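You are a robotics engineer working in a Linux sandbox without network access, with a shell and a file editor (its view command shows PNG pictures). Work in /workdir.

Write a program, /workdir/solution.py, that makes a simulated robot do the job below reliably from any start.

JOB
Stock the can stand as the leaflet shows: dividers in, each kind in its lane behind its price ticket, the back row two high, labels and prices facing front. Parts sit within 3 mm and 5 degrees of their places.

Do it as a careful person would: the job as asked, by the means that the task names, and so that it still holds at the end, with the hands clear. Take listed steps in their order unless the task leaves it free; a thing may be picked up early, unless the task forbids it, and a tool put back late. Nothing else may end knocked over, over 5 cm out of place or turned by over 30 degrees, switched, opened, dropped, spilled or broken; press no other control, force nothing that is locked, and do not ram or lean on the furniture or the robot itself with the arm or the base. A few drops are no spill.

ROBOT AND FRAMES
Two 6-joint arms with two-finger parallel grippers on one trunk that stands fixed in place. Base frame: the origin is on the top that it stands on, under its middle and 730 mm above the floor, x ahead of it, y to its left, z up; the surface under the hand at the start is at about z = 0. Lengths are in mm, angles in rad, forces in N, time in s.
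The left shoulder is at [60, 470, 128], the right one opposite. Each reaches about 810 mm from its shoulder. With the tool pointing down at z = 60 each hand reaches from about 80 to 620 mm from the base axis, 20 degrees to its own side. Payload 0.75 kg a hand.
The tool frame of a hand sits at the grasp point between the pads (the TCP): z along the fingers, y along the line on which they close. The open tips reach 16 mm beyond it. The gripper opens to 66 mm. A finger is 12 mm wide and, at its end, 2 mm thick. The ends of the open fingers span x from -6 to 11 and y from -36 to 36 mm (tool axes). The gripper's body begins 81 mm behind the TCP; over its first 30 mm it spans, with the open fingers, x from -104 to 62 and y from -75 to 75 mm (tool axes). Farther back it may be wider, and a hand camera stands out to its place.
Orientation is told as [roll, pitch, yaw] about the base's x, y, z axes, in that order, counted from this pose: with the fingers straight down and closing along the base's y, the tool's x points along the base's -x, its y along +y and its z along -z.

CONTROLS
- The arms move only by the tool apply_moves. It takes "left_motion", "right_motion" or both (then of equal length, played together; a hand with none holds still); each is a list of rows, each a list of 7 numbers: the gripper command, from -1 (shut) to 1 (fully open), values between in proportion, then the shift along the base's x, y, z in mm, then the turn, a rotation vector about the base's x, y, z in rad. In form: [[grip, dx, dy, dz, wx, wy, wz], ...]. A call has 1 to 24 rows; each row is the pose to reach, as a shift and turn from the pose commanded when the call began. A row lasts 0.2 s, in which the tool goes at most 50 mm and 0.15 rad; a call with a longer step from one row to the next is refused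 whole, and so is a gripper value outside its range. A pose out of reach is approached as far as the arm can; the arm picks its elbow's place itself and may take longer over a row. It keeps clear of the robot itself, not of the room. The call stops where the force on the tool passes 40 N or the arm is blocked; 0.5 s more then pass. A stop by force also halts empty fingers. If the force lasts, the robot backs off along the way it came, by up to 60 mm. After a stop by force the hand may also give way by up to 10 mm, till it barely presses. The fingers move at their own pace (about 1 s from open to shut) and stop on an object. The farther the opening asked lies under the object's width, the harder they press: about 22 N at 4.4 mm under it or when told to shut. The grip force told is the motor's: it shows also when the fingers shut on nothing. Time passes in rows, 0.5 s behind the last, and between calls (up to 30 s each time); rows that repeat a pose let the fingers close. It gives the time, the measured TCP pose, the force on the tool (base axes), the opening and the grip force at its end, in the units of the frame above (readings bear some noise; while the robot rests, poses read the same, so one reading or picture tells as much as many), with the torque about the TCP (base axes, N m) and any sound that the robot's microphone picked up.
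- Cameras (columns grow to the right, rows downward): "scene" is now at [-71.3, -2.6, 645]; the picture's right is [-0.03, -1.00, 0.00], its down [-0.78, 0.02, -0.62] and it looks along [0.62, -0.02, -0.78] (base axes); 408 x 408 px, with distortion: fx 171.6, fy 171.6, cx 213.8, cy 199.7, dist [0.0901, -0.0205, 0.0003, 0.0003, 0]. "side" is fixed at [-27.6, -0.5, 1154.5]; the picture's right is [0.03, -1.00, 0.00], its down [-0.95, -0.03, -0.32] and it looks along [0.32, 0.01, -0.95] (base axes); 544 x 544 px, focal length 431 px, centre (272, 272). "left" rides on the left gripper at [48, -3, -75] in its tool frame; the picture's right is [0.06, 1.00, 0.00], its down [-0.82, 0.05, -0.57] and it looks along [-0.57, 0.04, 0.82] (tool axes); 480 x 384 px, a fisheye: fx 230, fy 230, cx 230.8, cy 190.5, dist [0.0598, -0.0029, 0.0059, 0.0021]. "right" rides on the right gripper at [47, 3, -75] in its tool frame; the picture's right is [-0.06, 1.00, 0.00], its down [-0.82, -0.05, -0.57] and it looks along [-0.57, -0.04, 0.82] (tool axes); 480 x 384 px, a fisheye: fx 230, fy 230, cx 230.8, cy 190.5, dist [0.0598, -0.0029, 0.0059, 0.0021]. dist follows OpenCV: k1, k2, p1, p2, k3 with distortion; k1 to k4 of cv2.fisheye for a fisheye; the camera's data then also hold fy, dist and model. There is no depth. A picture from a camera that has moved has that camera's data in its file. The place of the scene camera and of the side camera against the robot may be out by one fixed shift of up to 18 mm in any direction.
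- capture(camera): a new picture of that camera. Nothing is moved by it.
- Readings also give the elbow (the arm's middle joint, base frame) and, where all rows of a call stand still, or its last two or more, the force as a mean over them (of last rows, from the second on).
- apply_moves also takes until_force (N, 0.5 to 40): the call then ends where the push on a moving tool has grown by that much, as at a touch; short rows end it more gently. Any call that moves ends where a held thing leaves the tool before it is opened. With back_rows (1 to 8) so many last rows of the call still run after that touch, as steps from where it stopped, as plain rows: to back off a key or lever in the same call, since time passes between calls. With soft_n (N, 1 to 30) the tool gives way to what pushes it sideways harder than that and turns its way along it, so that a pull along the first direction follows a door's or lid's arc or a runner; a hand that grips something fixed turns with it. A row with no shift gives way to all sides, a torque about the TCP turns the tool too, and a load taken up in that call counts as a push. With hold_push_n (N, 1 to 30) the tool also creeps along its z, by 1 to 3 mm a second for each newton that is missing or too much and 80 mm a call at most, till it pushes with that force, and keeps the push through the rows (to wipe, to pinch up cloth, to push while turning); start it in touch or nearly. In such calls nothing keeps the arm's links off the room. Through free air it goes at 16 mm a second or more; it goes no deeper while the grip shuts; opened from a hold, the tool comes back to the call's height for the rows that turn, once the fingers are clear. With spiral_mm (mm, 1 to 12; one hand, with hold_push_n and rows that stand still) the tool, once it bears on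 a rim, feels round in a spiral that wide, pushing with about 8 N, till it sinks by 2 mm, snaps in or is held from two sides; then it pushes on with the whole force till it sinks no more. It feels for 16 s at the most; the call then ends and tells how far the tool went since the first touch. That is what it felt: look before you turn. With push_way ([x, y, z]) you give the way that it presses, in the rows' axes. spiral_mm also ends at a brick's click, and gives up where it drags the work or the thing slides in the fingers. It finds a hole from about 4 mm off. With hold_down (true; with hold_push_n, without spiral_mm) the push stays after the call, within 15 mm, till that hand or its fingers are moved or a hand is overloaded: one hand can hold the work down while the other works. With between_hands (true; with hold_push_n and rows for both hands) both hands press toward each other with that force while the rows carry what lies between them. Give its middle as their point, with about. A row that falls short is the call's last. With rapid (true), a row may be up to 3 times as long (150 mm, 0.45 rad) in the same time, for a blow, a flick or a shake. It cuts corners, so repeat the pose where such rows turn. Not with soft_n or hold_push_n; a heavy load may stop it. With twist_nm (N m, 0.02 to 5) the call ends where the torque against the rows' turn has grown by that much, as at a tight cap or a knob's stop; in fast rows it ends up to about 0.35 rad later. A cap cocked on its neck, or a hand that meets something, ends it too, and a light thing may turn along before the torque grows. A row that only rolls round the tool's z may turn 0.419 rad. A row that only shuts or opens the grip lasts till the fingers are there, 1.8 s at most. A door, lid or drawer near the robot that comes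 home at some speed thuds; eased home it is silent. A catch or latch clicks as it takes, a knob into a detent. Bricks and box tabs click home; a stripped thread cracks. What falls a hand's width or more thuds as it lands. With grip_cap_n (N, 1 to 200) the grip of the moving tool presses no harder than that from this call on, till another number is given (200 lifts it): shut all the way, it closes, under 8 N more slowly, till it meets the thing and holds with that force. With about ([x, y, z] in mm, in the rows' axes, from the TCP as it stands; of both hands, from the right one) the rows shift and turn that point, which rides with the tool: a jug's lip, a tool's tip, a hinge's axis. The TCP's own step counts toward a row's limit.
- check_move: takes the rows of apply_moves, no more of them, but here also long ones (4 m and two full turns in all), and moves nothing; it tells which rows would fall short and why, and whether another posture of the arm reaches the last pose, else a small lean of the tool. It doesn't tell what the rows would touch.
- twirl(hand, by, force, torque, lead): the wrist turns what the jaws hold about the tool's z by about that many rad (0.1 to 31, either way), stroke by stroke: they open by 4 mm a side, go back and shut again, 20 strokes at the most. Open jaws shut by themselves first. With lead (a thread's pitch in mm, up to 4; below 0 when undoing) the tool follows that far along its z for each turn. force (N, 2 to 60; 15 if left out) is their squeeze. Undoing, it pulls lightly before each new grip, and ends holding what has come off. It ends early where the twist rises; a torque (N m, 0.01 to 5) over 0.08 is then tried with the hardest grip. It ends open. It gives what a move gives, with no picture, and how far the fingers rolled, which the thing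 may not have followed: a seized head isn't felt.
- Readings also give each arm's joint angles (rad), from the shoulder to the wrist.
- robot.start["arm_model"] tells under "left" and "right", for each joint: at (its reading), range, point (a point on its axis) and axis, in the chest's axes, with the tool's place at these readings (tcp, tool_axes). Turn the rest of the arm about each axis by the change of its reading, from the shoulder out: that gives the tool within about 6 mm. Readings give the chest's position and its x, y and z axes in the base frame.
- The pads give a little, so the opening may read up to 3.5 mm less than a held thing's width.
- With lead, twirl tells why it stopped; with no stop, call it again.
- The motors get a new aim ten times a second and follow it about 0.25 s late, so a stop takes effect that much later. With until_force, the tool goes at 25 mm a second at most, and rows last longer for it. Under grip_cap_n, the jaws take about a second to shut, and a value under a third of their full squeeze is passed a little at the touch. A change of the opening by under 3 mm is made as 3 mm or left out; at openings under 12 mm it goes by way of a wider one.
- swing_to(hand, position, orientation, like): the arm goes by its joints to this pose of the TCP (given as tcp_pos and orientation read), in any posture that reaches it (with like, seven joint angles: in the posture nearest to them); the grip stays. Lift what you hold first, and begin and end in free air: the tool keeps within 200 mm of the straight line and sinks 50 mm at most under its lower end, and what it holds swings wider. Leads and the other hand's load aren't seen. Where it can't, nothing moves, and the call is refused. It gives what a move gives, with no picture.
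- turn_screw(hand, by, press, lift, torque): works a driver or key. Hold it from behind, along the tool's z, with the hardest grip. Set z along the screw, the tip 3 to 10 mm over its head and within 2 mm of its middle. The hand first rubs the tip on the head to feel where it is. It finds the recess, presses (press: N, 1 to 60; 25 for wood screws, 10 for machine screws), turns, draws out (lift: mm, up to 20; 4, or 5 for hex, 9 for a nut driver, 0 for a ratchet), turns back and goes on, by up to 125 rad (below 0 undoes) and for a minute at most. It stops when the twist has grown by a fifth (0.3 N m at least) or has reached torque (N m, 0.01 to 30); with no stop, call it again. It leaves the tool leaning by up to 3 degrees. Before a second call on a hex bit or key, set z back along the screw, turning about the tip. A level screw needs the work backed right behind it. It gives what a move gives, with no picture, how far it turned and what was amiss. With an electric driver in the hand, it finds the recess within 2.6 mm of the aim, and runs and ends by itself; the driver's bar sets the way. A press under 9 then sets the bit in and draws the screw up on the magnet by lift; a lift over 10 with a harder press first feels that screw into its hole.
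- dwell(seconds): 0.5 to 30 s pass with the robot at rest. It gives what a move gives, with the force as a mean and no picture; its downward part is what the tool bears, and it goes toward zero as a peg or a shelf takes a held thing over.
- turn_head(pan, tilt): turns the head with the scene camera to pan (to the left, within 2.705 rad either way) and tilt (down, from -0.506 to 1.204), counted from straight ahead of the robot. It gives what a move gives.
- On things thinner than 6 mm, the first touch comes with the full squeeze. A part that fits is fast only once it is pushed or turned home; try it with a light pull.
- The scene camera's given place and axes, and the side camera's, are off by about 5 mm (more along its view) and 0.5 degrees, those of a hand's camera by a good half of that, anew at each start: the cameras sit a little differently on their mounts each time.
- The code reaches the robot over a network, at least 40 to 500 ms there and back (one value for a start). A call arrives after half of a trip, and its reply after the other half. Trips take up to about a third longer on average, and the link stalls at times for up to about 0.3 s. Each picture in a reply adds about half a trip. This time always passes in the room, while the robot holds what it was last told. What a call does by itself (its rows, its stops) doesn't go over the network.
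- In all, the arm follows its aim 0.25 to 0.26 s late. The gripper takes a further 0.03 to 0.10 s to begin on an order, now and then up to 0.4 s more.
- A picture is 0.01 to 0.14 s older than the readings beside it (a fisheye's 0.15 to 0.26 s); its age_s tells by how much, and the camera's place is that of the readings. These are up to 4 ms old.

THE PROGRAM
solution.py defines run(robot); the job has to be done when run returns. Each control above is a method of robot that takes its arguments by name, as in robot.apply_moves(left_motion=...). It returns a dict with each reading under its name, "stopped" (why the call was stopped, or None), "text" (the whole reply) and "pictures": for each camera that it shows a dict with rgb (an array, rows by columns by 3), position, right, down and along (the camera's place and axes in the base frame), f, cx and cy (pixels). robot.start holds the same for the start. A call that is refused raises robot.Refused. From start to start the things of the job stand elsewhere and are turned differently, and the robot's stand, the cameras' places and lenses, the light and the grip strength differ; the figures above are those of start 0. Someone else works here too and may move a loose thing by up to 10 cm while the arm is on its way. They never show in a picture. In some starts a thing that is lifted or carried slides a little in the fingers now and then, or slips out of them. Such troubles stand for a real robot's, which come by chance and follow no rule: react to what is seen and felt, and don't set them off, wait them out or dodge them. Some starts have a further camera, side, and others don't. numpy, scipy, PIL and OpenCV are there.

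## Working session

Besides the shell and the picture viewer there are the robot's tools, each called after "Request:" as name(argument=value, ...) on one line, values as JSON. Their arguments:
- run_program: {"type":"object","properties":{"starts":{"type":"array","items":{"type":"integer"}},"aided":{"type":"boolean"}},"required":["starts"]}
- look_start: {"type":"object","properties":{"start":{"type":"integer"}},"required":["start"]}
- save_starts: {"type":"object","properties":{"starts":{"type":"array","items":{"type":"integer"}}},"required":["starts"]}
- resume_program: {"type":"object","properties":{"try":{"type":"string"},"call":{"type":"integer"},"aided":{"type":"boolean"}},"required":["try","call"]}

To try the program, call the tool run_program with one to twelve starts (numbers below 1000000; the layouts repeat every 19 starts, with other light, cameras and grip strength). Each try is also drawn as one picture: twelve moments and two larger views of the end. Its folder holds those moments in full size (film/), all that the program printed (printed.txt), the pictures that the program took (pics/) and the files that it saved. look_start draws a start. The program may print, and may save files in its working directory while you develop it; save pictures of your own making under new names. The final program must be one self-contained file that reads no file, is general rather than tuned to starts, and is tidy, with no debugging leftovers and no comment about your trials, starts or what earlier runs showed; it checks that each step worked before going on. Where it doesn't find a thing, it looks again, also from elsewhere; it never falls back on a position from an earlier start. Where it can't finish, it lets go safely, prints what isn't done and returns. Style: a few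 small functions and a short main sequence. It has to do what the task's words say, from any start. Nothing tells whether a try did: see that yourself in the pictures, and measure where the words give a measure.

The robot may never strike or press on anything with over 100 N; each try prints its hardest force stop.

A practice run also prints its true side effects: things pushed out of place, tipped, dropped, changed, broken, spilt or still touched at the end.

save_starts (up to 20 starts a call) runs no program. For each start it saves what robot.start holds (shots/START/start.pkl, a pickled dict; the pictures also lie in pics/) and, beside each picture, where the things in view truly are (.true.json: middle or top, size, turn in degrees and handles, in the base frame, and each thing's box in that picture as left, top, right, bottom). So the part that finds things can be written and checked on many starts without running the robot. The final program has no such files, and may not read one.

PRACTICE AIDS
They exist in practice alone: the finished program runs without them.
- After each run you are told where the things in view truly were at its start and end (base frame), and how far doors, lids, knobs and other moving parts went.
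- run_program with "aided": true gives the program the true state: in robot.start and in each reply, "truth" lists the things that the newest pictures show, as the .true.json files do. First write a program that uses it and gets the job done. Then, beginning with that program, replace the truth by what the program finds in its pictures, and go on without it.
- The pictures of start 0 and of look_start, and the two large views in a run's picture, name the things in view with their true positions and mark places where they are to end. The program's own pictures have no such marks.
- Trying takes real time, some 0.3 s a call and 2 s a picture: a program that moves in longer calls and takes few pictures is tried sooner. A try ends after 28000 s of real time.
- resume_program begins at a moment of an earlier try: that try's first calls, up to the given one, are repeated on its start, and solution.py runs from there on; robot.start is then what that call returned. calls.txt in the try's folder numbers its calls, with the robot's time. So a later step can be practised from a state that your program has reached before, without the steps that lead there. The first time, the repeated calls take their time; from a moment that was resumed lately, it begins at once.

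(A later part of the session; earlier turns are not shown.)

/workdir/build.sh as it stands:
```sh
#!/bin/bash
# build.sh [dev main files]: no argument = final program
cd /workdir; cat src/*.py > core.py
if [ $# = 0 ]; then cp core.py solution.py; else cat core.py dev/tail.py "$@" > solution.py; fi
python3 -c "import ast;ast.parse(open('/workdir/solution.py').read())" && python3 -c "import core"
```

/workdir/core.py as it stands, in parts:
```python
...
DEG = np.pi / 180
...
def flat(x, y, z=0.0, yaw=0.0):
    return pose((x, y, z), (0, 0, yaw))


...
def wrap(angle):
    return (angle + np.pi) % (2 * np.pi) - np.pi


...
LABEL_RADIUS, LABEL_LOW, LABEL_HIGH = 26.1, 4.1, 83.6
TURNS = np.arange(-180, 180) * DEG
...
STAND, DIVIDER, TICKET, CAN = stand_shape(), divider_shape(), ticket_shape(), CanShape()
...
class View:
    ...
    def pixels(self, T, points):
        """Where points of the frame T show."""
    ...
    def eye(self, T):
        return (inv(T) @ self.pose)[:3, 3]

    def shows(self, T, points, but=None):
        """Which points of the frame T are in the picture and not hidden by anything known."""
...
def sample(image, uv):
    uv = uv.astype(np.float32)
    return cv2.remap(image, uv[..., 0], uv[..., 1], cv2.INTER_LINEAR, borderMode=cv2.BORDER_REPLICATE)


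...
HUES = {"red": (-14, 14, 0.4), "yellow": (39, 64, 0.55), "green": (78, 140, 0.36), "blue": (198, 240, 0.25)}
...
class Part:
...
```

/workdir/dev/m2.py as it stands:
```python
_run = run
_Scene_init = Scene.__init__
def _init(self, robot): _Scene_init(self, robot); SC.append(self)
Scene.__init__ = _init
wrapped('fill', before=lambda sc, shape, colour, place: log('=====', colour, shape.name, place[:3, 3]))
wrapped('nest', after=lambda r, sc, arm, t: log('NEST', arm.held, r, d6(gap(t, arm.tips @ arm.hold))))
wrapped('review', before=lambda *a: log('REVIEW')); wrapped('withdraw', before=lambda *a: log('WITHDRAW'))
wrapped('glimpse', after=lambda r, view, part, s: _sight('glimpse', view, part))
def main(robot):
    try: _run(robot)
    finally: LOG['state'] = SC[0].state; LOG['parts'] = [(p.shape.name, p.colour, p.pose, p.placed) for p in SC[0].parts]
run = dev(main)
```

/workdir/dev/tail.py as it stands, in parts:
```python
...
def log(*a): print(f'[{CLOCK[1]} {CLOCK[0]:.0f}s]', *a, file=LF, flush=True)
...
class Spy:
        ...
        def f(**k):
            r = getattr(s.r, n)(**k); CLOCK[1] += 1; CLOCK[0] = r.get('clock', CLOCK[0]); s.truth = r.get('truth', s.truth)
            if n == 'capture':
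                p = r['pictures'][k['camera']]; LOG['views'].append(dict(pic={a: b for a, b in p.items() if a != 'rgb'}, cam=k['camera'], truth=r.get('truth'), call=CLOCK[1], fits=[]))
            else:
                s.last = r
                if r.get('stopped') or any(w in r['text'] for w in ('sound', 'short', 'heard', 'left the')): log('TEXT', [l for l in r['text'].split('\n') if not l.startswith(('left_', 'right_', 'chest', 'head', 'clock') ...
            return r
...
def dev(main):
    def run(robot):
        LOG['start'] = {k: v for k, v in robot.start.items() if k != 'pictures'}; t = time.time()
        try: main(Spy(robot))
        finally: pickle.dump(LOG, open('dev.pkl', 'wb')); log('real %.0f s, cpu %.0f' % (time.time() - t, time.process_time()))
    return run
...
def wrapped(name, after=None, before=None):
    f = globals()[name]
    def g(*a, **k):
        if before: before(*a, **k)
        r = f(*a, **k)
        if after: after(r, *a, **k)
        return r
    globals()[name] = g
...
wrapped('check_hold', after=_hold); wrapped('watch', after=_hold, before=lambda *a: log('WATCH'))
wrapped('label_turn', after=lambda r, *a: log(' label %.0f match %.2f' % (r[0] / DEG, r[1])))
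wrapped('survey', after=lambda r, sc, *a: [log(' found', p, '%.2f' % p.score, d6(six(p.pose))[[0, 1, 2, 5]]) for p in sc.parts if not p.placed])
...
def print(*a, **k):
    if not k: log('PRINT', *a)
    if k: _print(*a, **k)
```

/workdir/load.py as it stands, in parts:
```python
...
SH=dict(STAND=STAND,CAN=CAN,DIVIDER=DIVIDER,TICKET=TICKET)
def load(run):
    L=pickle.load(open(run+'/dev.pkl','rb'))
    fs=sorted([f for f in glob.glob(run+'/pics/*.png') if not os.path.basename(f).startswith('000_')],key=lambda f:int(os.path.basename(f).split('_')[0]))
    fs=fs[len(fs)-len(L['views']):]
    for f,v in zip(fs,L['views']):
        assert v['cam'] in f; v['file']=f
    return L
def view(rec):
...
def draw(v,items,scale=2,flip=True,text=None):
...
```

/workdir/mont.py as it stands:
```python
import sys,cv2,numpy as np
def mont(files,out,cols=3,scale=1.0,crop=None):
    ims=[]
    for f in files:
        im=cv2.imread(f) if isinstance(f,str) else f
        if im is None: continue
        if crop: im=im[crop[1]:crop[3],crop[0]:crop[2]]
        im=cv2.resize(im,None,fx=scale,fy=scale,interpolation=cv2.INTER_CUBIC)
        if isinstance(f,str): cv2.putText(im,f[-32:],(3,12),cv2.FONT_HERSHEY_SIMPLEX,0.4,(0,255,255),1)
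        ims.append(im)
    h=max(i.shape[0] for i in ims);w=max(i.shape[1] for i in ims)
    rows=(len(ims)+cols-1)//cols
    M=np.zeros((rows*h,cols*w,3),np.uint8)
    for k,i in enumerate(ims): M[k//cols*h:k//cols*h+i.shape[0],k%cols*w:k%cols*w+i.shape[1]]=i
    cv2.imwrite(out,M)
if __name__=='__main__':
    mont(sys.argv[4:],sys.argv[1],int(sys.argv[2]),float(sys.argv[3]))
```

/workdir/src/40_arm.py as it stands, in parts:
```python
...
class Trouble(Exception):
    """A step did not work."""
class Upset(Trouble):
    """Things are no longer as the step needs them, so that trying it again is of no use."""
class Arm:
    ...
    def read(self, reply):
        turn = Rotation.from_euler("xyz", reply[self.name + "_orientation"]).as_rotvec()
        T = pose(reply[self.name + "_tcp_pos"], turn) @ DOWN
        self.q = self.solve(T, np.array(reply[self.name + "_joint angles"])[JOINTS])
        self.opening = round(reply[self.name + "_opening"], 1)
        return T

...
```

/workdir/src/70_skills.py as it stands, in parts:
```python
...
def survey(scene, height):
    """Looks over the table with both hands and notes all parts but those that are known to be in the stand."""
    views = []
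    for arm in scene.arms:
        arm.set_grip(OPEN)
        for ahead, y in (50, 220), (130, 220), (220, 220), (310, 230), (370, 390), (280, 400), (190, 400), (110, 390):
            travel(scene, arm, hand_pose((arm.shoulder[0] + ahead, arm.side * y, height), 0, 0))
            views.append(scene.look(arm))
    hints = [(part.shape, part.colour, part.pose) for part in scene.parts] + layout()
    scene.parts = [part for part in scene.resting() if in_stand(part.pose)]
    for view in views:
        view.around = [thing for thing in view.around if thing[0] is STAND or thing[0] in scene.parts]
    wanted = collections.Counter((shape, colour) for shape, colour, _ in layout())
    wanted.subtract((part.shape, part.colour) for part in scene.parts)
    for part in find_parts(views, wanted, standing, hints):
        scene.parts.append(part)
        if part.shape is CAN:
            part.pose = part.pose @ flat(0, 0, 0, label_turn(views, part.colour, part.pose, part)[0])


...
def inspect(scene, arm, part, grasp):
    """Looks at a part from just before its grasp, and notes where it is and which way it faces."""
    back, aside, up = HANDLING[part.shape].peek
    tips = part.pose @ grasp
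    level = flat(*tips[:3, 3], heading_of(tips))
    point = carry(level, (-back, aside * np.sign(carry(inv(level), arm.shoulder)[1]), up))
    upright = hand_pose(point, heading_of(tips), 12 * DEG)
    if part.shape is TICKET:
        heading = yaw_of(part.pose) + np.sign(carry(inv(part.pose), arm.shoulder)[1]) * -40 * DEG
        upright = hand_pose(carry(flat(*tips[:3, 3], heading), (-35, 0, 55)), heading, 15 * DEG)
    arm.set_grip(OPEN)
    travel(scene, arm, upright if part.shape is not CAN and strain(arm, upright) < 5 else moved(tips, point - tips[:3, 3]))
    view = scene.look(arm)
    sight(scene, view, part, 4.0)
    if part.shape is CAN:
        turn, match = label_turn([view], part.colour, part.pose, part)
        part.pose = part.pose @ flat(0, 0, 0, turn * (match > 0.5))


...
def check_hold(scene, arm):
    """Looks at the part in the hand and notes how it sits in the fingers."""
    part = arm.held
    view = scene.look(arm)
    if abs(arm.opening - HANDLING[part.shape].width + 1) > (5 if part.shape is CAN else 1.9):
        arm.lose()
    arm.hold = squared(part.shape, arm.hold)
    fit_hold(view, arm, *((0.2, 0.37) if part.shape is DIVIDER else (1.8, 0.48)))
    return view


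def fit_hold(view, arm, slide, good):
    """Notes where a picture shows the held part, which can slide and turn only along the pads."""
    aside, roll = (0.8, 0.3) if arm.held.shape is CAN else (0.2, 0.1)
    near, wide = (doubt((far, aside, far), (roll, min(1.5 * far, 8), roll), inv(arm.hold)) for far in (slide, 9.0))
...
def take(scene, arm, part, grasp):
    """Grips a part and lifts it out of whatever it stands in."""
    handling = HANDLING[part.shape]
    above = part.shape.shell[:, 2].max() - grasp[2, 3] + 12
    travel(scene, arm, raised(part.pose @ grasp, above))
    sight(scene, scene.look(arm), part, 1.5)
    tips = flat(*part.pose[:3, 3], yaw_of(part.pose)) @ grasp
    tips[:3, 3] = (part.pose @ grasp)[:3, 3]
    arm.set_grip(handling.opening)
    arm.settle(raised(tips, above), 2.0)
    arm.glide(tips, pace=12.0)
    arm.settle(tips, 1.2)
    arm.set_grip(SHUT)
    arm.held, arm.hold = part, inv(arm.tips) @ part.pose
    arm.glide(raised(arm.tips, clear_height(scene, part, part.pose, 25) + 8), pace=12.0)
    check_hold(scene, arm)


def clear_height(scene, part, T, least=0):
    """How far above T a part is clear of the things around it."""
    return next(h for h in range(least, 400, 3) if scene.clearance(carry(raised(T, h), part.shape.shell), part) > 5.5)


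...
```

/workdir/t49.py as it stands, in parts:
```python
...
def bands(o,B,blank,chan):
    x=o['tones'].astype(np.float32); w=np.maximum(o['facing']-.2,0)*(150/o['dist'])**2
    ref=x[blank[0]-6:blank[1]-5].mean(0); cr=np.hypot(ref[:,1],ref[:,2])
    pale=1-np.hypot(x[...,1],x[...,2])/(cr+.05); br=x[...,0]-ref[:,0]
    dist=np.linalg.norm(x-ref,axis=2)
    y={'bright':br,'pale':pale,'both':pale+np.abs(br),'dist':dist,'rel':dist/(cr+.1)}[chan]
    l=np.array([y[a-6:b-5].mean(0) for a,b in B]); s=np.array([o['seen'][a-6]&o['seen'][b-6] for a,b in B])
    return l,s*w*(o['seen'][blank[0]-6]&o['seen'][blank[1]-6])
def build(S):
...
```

```bash
cd /workdir && cat > fits2.py <<'E'
# fits2.py run:call ... : draws the last part fit of these calls
from load import *
from mont import mont
import sys
ims=[]; LL={}
for a in sys.argv[1:]:
    run,call=a.split(':'); L=LL.get(run) or LL.setdefault(run,load('runs/'+run))
    r=next(r for r in L['views'] if r['call']==int(call)); v=view(r)
    it=[(SH[f['shape']],f['pose'],(255,0,255)) for f in r['fits'] if f['shape'] in('CAN','DIVIDER','TICKET')][-1:]
    im=draw(v,it,2)[120:768,260:740].copy(); cv2.putText(im,a,(3,14),0,0.5,(0,255,255)); ims.append(im)
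mont(ims,'v/a.png',4,0.8)
E
python3 fits2.py 018_start14:768 018_start4:696 018_start7:552 018_start0:424 018_start1:494 018_start10:544 018_start10:318
```

```text
(no output)
```

View /workdir/v/a.png

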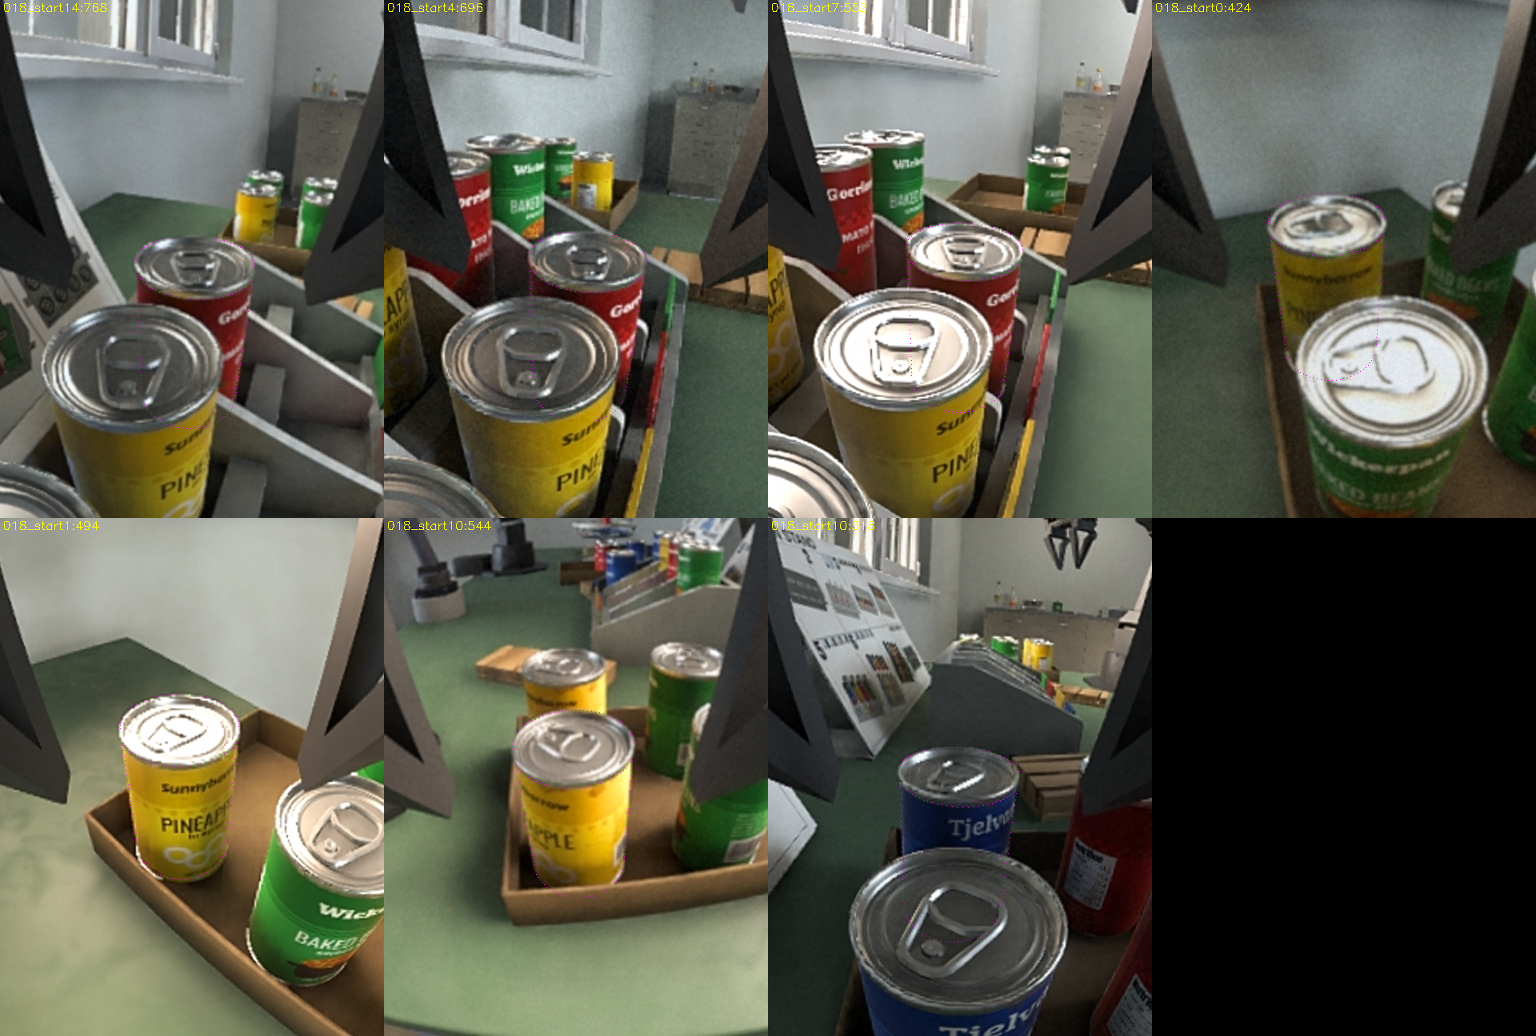

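```bash
cd /workdir && cat > t51.py <<'E'
from t49 import *
B3=((68,77),(46,55),(22,34)); B4=((68,77),(46,55),(27,35),(17,25))
insp=set()
for run in {o['run'] for o in D}:
    for l in open(run+'/dev.txt'):
        if ' label ' in l: insp.add((run,int(l[1:].split()[0])))
def two(o,B,blank,chans):
    r=[bands(o,B,blank,c) for c in chans]; return np.vstack([x[0] for x in r]),np.vstack([x[1] for x in r])
def match2(S,rows,noise,sig):
    ink=np.array([np.interp(TURNS,TURNS[::3],list(map(int,row)),period=2*np.pi) for row in rows],np.float32)
    turned=np.array([np.roll(ink,shift,1) for shift in range(-180,180)]); both=seen=known=1e-9
    K=np.exp(-.5*(wrap(TURNS[:,None]-TURNS)/(sig*DEG))**2).astype(np.float32)
    for level,weight in S:
        weight=weight.astype(np.float32); tot=weight@K+1e-6
        level=level-(level*weight)@K/tot; model=turned-((turned*weight).reshape(-1,360)@K).reshape(turned.shape)/tot
        both,seen=both+(weight*level*model).sum((1,2)),seen+(weight*(level**2+noise)).sum(); known=known+(weight*(model**2+0.05)).sum((1,2))
    m=both/np.sqrt(seen*known); k=m.argmax(); far=np.abs((np.arange(360)-k+180)%360-180)>15
    return k-180,m.max(),m[far].max()
if __name__=='__main__':
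  for B,blank,chans,sig in (B3,(60,64),['bright','pale'],999),(B3,(60,64),['bright','pale'],20),(B4,(60,64),['bright','pale'],20),(B4,(60,64),['pale'],20):
    print(len(B),chans,sig); LAB={}
    for c in HUES:
        d=[o for o in D if o['colour']==c]; S=[two(o,B,blank,chans) for o in d]; LAB[c]=rows=build(S); o=c.ljust(7)
        G=collections.defaultdict(list)
        for s,x in zip(S,d):
            if x['kind']=='survey': G[x['run'],x['call']].append(s)
        for name,I in ('insp',[[s] for s,x in zip(S,d) if x['kind']=='close' and (x['run'],x['call']) in insp]),('held',[[s] for s,x in zip(S,d) if x['kind']=='held']),('surv',G.values()):
            E=np.array([match2(s,rows,.0004,sig) for s in I]); bad=abs(E[:,0])>6
            o+=' | %s bad %d (%.2f) p95 %.0f min %.2f p50 %.2f'%(name,bad.sum(),max(E[bad,1],default=0),np.percentile(abs(E[:,0]),95),*np.percentile(E[~bad,1],(0,50)))
        print('  ',o)
    pickle.dump(LAB,open('lab_%d_%s.pkl'%(len(B),'_'.join(chans)),'wb'))
E
time python3 t51.py
```

```text
3 ['bright', 'pale'] 999
   red     | insp bad 3 (0.52) p95 2 min 0.83 p50 0.94 | held bad 14 (1.00) p95 180 min 0.65 p50 0.93 | surv bad 0 (0.00) p95 2 min 0.79 p50 0.84
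   yellow  | insp bad 2 (0.58) p95 2 min 0.47 p50 0.78 | held bad 0 (0.00) p95 1 min 0.63 p50 0.83 | surv bad 2 (0.32) p95 36 min 0.44 p50 0.69
   green   | insp bad 0 (0.00) p95 1 min 0.58 p50 0.93 | held bad 9 (1.00) p95 180 min 0.83 p50 0.92 | surv bad 0 (0.00) p95 2 min 0.51 p50 0.77
   blue    | insp bad 1 (0.94) p95 1 min 0.61 p50 0.92 | held bad 6 (1.00) p95 1 min 0.61 p50 0.90 | surv bad 0 (0.00) p95 2 min 0.68 p50 0.87
3 ['bright', 'pale'] 20
   red     | insp bad 3 (0.50) p95 2 min 0.70 p50 0.86 | held bad 14 (1.00) p95 180 min 0.64 p50 0.88 | surv bad 0 (0.00) p95 2 min 0.70 p50 0.75
   yellow  | insp bad 1 (0.41) p95 1 min 0.48 p50 0.68 | held bad 0 (0.00) p95 1 min 0.56 p50 0.75 | surv bad 1 (0.29) p95 3 min 0.26 p50 0.58
   green   | insp bad 0 (0.00) p95 1 min 0.64 p50 0.87 | held bad 9 (1.00) p95 180 min 0.76 p50 0.87 | surv bad 2 (0.28) p95 11 min 0.31 p50 0.67
   blue    | insp bad 1 (0.38) p95 1 min 0.44 p50 0.84 | held bad 6 (1.00) p95 1 min 0.66 p50 0.85 | surv bad 0 (0.00) p95 2 min 0.54 p50 0.80
4 ['bright', 'pale'] 20
   red     | insp bad 3 (0.55) p95 2 min 0.69 p50 0.83 | held bad 13 (1.00) p95 180 min 0.59 p50 0.86 | surv bad 0 (0.00) p95 2 min 0.65 p50 0.72
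   yellow  | insp bad 1 (0.53) p95 1 min 0.48 p50 0.70 | held bad 0 (0.00) p95 1 min 0.61 p50 0.79 | surv bad 2 (0.45) p95 33 min 0.30 p50 0.57
   green   | insp bad 0 (0.00) p95 1 min 0.52 p50 0.84 | held bad 9 (1.00) p95 180 min 0.75 p50 0.85 | surv bad 2 (0.32) p95 12 min 0.23 p50 0.61
   blue    | insp bad 1 (0.41) p95 1 min 0.44 p50 0.82 | held bad 5 (1.00) p95 1 min 0.37 p50 0.85 | surv bad 0 (0.00) p95 2 min 0.48 p50 0.80
4 ['pale'] 20
   red     | insp bad 3 (0.76) p95 2 min 0.73 p50 0.86 | held bad 15 (1.00) p95 180 min 0.66 p50 0.89 | surv bad 0 (0.00) p95 2 min 0.66 p50 0.77
   yellow  | insp bad 4 (0.65) p95 11 min 0.58 p50 0.76 | held bad 0 (0.00) p95 1 min 0.60 p50 0.84 | surv bad 3 (0.46) p95 120 min 0.46 p50 0.69
   green   | insp bad 1 (0.59) p95 1 min 0.62 p50 0.86 | held bad 9 (1.00) p95 180 min 0.77 p50 0.89 | surv bad 4 (0.38) p95 93 min 0.44 p50 0.65
   blue    | insp bad 2 (0.56) p95 2 min 0.60 p50 0.85 | held bad 5 (1.00) p95 1 min 0.46 p50 0.90 | surv bad 1 (0.47) p95 2 min 0.57 p50 0.85
real	1m6.774s
user	1m55.049s
sys	0m5.330s
```

```bash
cd /workdir && cat > t52.py <<'E'
from t49 import *
z=[(o['run'][5:],o['call']) for o in D if o['kind']=='held' and (o['seen'][56]*(o['facing']>.2)).sum()<40]
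print(len(z),z[:12])
E
python3 t52.py
```

```text
29 [('018_start0', 580), ('018_start0', 582), ('018_start1', 827), ('018_start1', 829), ('018_start10', 498), ('018_start10', 500), ('018_start10', 503), ('018_start11', 915), ('018_start11', 917), ('018_start14', 804), ('018_start14', 810), ('018_start3', 417)]
```

```bash
cd /workdir && ./lg 018_start0 576 583 xxx 170; python3 fits2.py 018_start0:580 018_start1:827 018_start10:498 018_start3:417
```

```text
[576] dip -2.9 did [0.8 -0.3 1.6 -0.3 -0.5 -0. ] at [-1.2 361. 102.8] Fz -3.4
[577] glide left [-1.8 361.6 67.8] miss [0. -0.7 3.2 -0. -0.2 0. ] op 61.9 F [0.3, 0.4, 4.5]
[579] glide left [-1.5 360.6 103.6] miss [-2.9 1.3 -5. 0.3 0.8 0.1] op 52.1 F [-0.6, 0.2, -7.4]
[580] look left sure sup 0.63 amt 141 bias [0.4 0.2 0.3 -0. 0.2 -0. ] jump [-0.6 -0.9 -0.1 0.1 -0.1 -0.1]
[580] hold sup 0.71 amt 115 op 52.1 step [0. 0.2 1.3 -0. 0.8 0. ] pose [-5.8 362.6 31.3 1.3 0.8 2. ] TRUE [291. 331. 76.] yaw 1 tilt 1 z 32.0
[580] PUT
[581] glide left [-75.1 79.8 89.1] miss [3.1 -0.4 -2.8 0.6 -0.7 -0.1] op 52.1 F [1.5, -2.9, 2.1]
[582] look left sure sup 0.73 amt 232 bias [-0.1 -0.5 1.1 0.1 0.2 -0.1] jump [-0.8 -1.7 -0.8 -0. 0. -0. ]
[582] hold sup 0.70 amt 116 op 52.1 step [0.2 0.2 0.1 -0. 0.6 0. ] pose [-72. 78.8 18.2 1.1 -0.4 -0.1] TRUE [224. 49. 63.] yaw -1 tilt 2 z 19.0
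[583] glide left [-75.2 80.1 73.3] miss [0.5 0.2 -2.1 0.3 0.1 -0.1] op 52.1 F [3.5, -12.1, -0.7]
```

View /workdir/v/a.png

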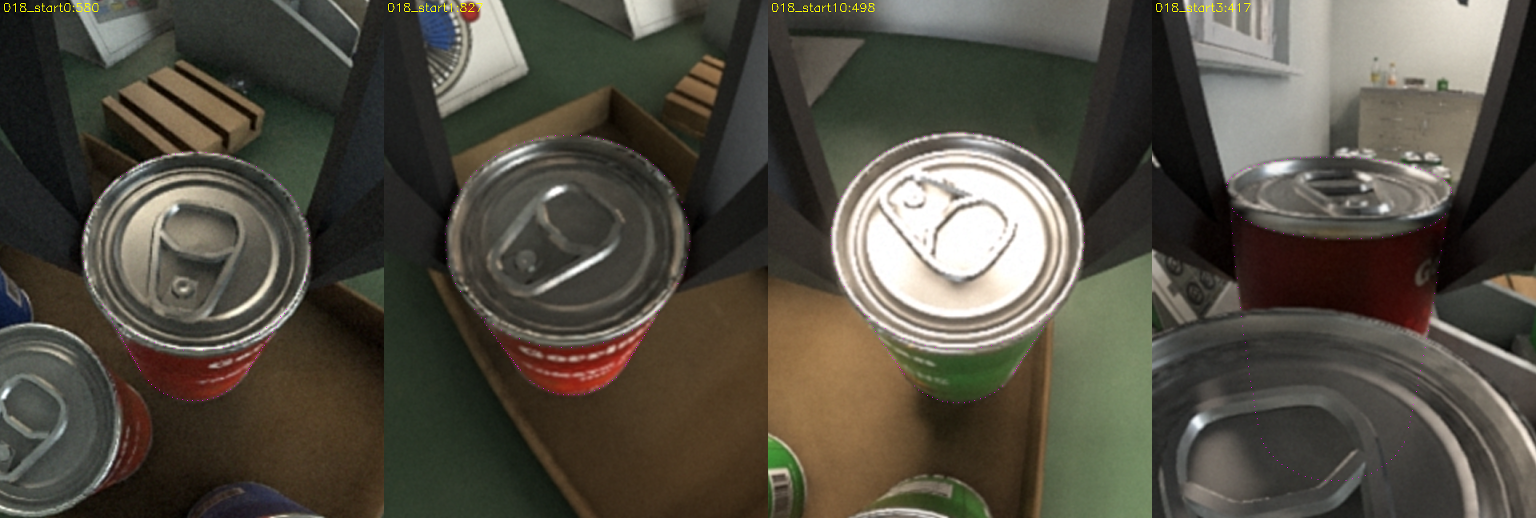

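```bash
cd /workdir && cat > mklab2.py <<'E'
import pickle
LAB=pickle.load(open('lab_3_bright_pale.pkl','rb'))
s='''

# ---------------------------------------------------------------- reading which way a can's label faces

# Each label once around the can in steps of 3 degrees, its front in the middle:
# the brightness of its three bands (brand, name, picture), then their paleness.
LABELS = {
'''
for c,rows in LAB.items(): s+=f'    "{c}": (\n'+''.join(f'        "{r}",\n' for r in rows)+'    ),\n'
open('src/36_inks.py','w').write(s+'}\n')
E
python3 mklab2.py; cat > src/37_labels.py <<'E'
BANDS = (68, 77), (46, 55), (22, 34)
BLANK_BAND = 60, 64
NEARBY = np.exp(-0.5 * (wrap(TURNS[:, None] - TURNS) / (20 * DEG)) ** 2)


def label_bands(view, T, but):
    """Brightness and paleness against the blank label, and their weights, by band and by degree around a can."""
    outward = -np.stack([np.cos(TURNS), np.sin(TURNS), 0 * TURNS], 1)
    levels, weights = [], []
    for low, high in BANDS + (BLANK_BAND,):
        points = outward * LABEL_RADIUS + np.linspace(low, high, 9)[:, None, None] * (0, 0, 1)
        sight = view.eye(T) - points[4]
        distance = np.linalg.norm(sight, axis=1)
        facing = np.maximum((sight * outward).sum(1) / distance - 0.2, 0)
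        seen = view.shows(T, points[[0, -1]].reshape(-1, 3), but).reshape(2, -1).all(0)
        tones = sample(view.tones, view.pixels(T, points))
        levels.append([tones[..., 0].mean(0), np.hypot(tones[..., 1], tones[..., 2]).mean(0)])
        weights.append(seen * facing * (150 / distance) ** 2)
    bright, vivid = np.transpose(levels, (1, 0, 2))
    levels = np.vstack([bright[:-1] - bright[-1], 1 - vivid[:-1] / (vivid[-1] + 0.05)])
    return levels, np.vstack(weights[:-1] * 2) * (weights[-1] > 0)


def label_turn(views, part, T, expected=True):
    """By how much a can is turned beyond the pose T; small turns are preferred where T is 'expected' to be right."""
    ink = np.array([np.interp(TURNS, TURNS[::3], list(map(int, row)), period=2 * np.pi) for row in LABELS[part.colour]])
    turned = np.array([np.roll(ink, shift, 1) for shift in range(-180, 180)])
    both, seen, known = np.zeros(360), 0.02, 1e-6
    for view in views:
        level, weight = label_bands(view, T, part)
        if weight.any():
            level, model = (x - np.tensordot(x * weight, NEARBY, 1) / (weight @ NEARBY + 1e-9) for x in (level, turned))
            both, seen = both + (weight * level * model).sum((1, 2)), seen + (weight * (level ** 2 + 0.0004)).sum()
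            known = known + (weight * (model ** 2 + 0.05)).sum((1, 2))
    match = both / np.sqrt(seen * known) + 0.2 * expected * (np.abs(TURNS) < 10 * DEG)
    label_turn.match = match.max()
    return TURNS[match.argmax()] if match.max() > 0.56 or not expected else 0.0
E
python3 - <<'E'
def sub(f,a,b):
    s=open(f).read(); assert a in s,(f,a); open(f,'w').write(s.replace(a,b,1))
f='src/70_skills.py'
sub(f,'label_turn(views, part.colour, part.pose, part)[0])','label_turn(views, part, part.pose, expected=False))')
sub(f,'''        turn, match = label_turn([view], part.colour, part.pose, part)
        part.pose = part.pose @ flat(0, 0, 0, turn * (match > 0.5))''','''        part.pose = part.pose @ flat(0, 0, 0, label_turn([view], part, part.pose))''')
sub(f,'''else (1.8, 0.48)))
    return view''','''else (1.8, 0.48)))
    if part.shape is CAN:
        turn = label_turn([view], part, arm.tips @ arm.hold)
        arm.hold = arm.hold @ flat(0, 0, 0, turn)
        if abs(turn) > 10 * DEG:
            raise Upset(f"the {part} sits in the hand the wrong way round")
    return view''')
sub('dev/tail.py',"log(' label %.0f match %.2f' % (r[0] / DEG, r[1]))","log(' label %.0f match %.2f' % (r / DEG, label_turn.match))")
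sub('dev/tail.py',"wrapped('label_turn', after=lambda r, *a:","wrapped('label_turn', after=lambda r, *a, **k:")
E
./build.sh dev/m2.py && cat > t53.py <<'E'
from load import *
R=collections.defaultdict(list)
for o in pickle.load(open('cans.pkl','rb'))[::2]:
    v=view(o['rec']); T=o['T']
    if o['held']: v.in_hand=v.in_hand[:1]
    else: v.around=[a for a in v.around if not(a[1] is CAN and np.linalg.norm(a[2][:3,3]-T[:3,3])<20)]
    p=Part(CAN,o['colour'],T); t=label_turn([v],p,T@flat(0,0,0,-4*DEG))/DEG; m=label_turn.match
    t2=label_turn([v],p,T@flat(0,0,0,-60*DEG))/DEG
    R[o['colour'],o['held']].append((t-4,m,t2-60,label_turn.match))
for k,E in sorted(R.items()):
    E=np.array(E); ok=E[:,1]>.56; print(k,len(E),'read',ok.sum(),'err mean %.1f sd %.1f max %.0f'%(E[ok,0].mean(),E[ok,0].std(),abs(E[ok,0]).max()),'| far: right',(abs(E[:,2])<4).sum(),'unread',(E[:,3]<=.56).sum(),'wrong',((abs(E[:,2])>=4)&(E[:,3]>.56)).sum())
E
python3 t53.py
```

```text
('blue', False) 84 read 81 err mean 0.1 sd 0.7 max 2 | far: right 80 unread 4 wrong 0
('blue', True) 72 read 70 err mean 0.2 sd 0.7 max 4 | far: right 69 unread 2 wrong 1
('green', False) 39 read 37 err mean 0.2 sd 0.6 max 2 | far: right 37 unread 2 wrong 0
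('green', True) 39 read 34 err mean 0.1 sd 0.4 max 1 | far: right 34 unread 5 wrong 0
('red', False) 63 read 57 err mean -0.3 sd 0.7 max 3 | far: right 57 unread 6 wrong 0
('red', True) 51 read 45 err mean -2.4 sd 14.1 max 96 | far: right 44 unread 6 wrong 1
('yellow', False) 62 read 62 err mean -0.3 sd 0.6 max 2 | far: right 50 unread 11 wrong 1
('yellow', True) 51 read 51 err mean -0.3 sd 0.5 max 1 | far: right 50 unread 1 wrong 0
```

```bash
cd /workdir && python3 - <<'E'
def sub(f,a,b):
    s=open(f).read(); assert a in s,(f,a); open(f,'w').write(s.replace(a,b,1))
f='src/70_skills.py'
sub(f,'''    if part.shape is CAN:
        turn = label_turn([view], part, arm.tips @ arm.hold)
        arm.hold = arm.hold @ flat(0, 0, 0, turn)
        if abs(turn) > 10 * DEG:
            raise Upset(f"the {part} sits in the hand the wrong way round")
    return view''','''    return view''')
sub(f,'''+ 8), pace=12.0)
    check_hold(scene, arm)
''','''+ 8), pace=12.0)
    view = check_hold(scene, arm)
    if part.shape is CAN:
        turn = label_turn([view], part, arm.tips @ arm.hold)
        arm.hold = arm.hold @ flat(0, 0, 0, turn)
        if abs(turn) > 10 * DEG:
            raise Trouble(f"the {part} sits in the hand the wrong way round")
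''')
sub('src/37_labels.py','np.zeros(360), 0.02, 1e-6','np.zeros(360), 0.25, 1e-6')
E
./build.sh dev/m2.py && python3 t53.py
```

```text
('blue', False) 84 read 81 err mean 0.1 sd 0.7 max 2 | far: right 74 unread 10 wrong 0
('blue', True) 72 read 69 err mean 0.1 sd 0.6 max 1 | far: right 69 unread 3 wrong 0
('green', False) 39 read 37 err mean 0.2 sd 0.6 max 2 | far: right 33 unread 6 wrong 0
('green', True) 39 read 34 err mean 0.1 sd 0.4 max 1 | far: right 34 unread 5 wrong 0
('red', False) 63 read 57 err mean -0.3 sd 0.7 max 3 | far: right 57 unread 6 wrong 0
('red', True) 51 read 44 err mean -0.3 sd 0.7 max 1 | far: right 43 unread 8 wrong 0
('yellow', False) 62 read 60 err mean -0.2 sd 0.6 max 2 | far: right 31 unread 31 wrong 0
('yellow', True) 51 read 51 err mean -0.3 sd 0.5 max 1 | far: right 48 unread 3 wrong 0
```

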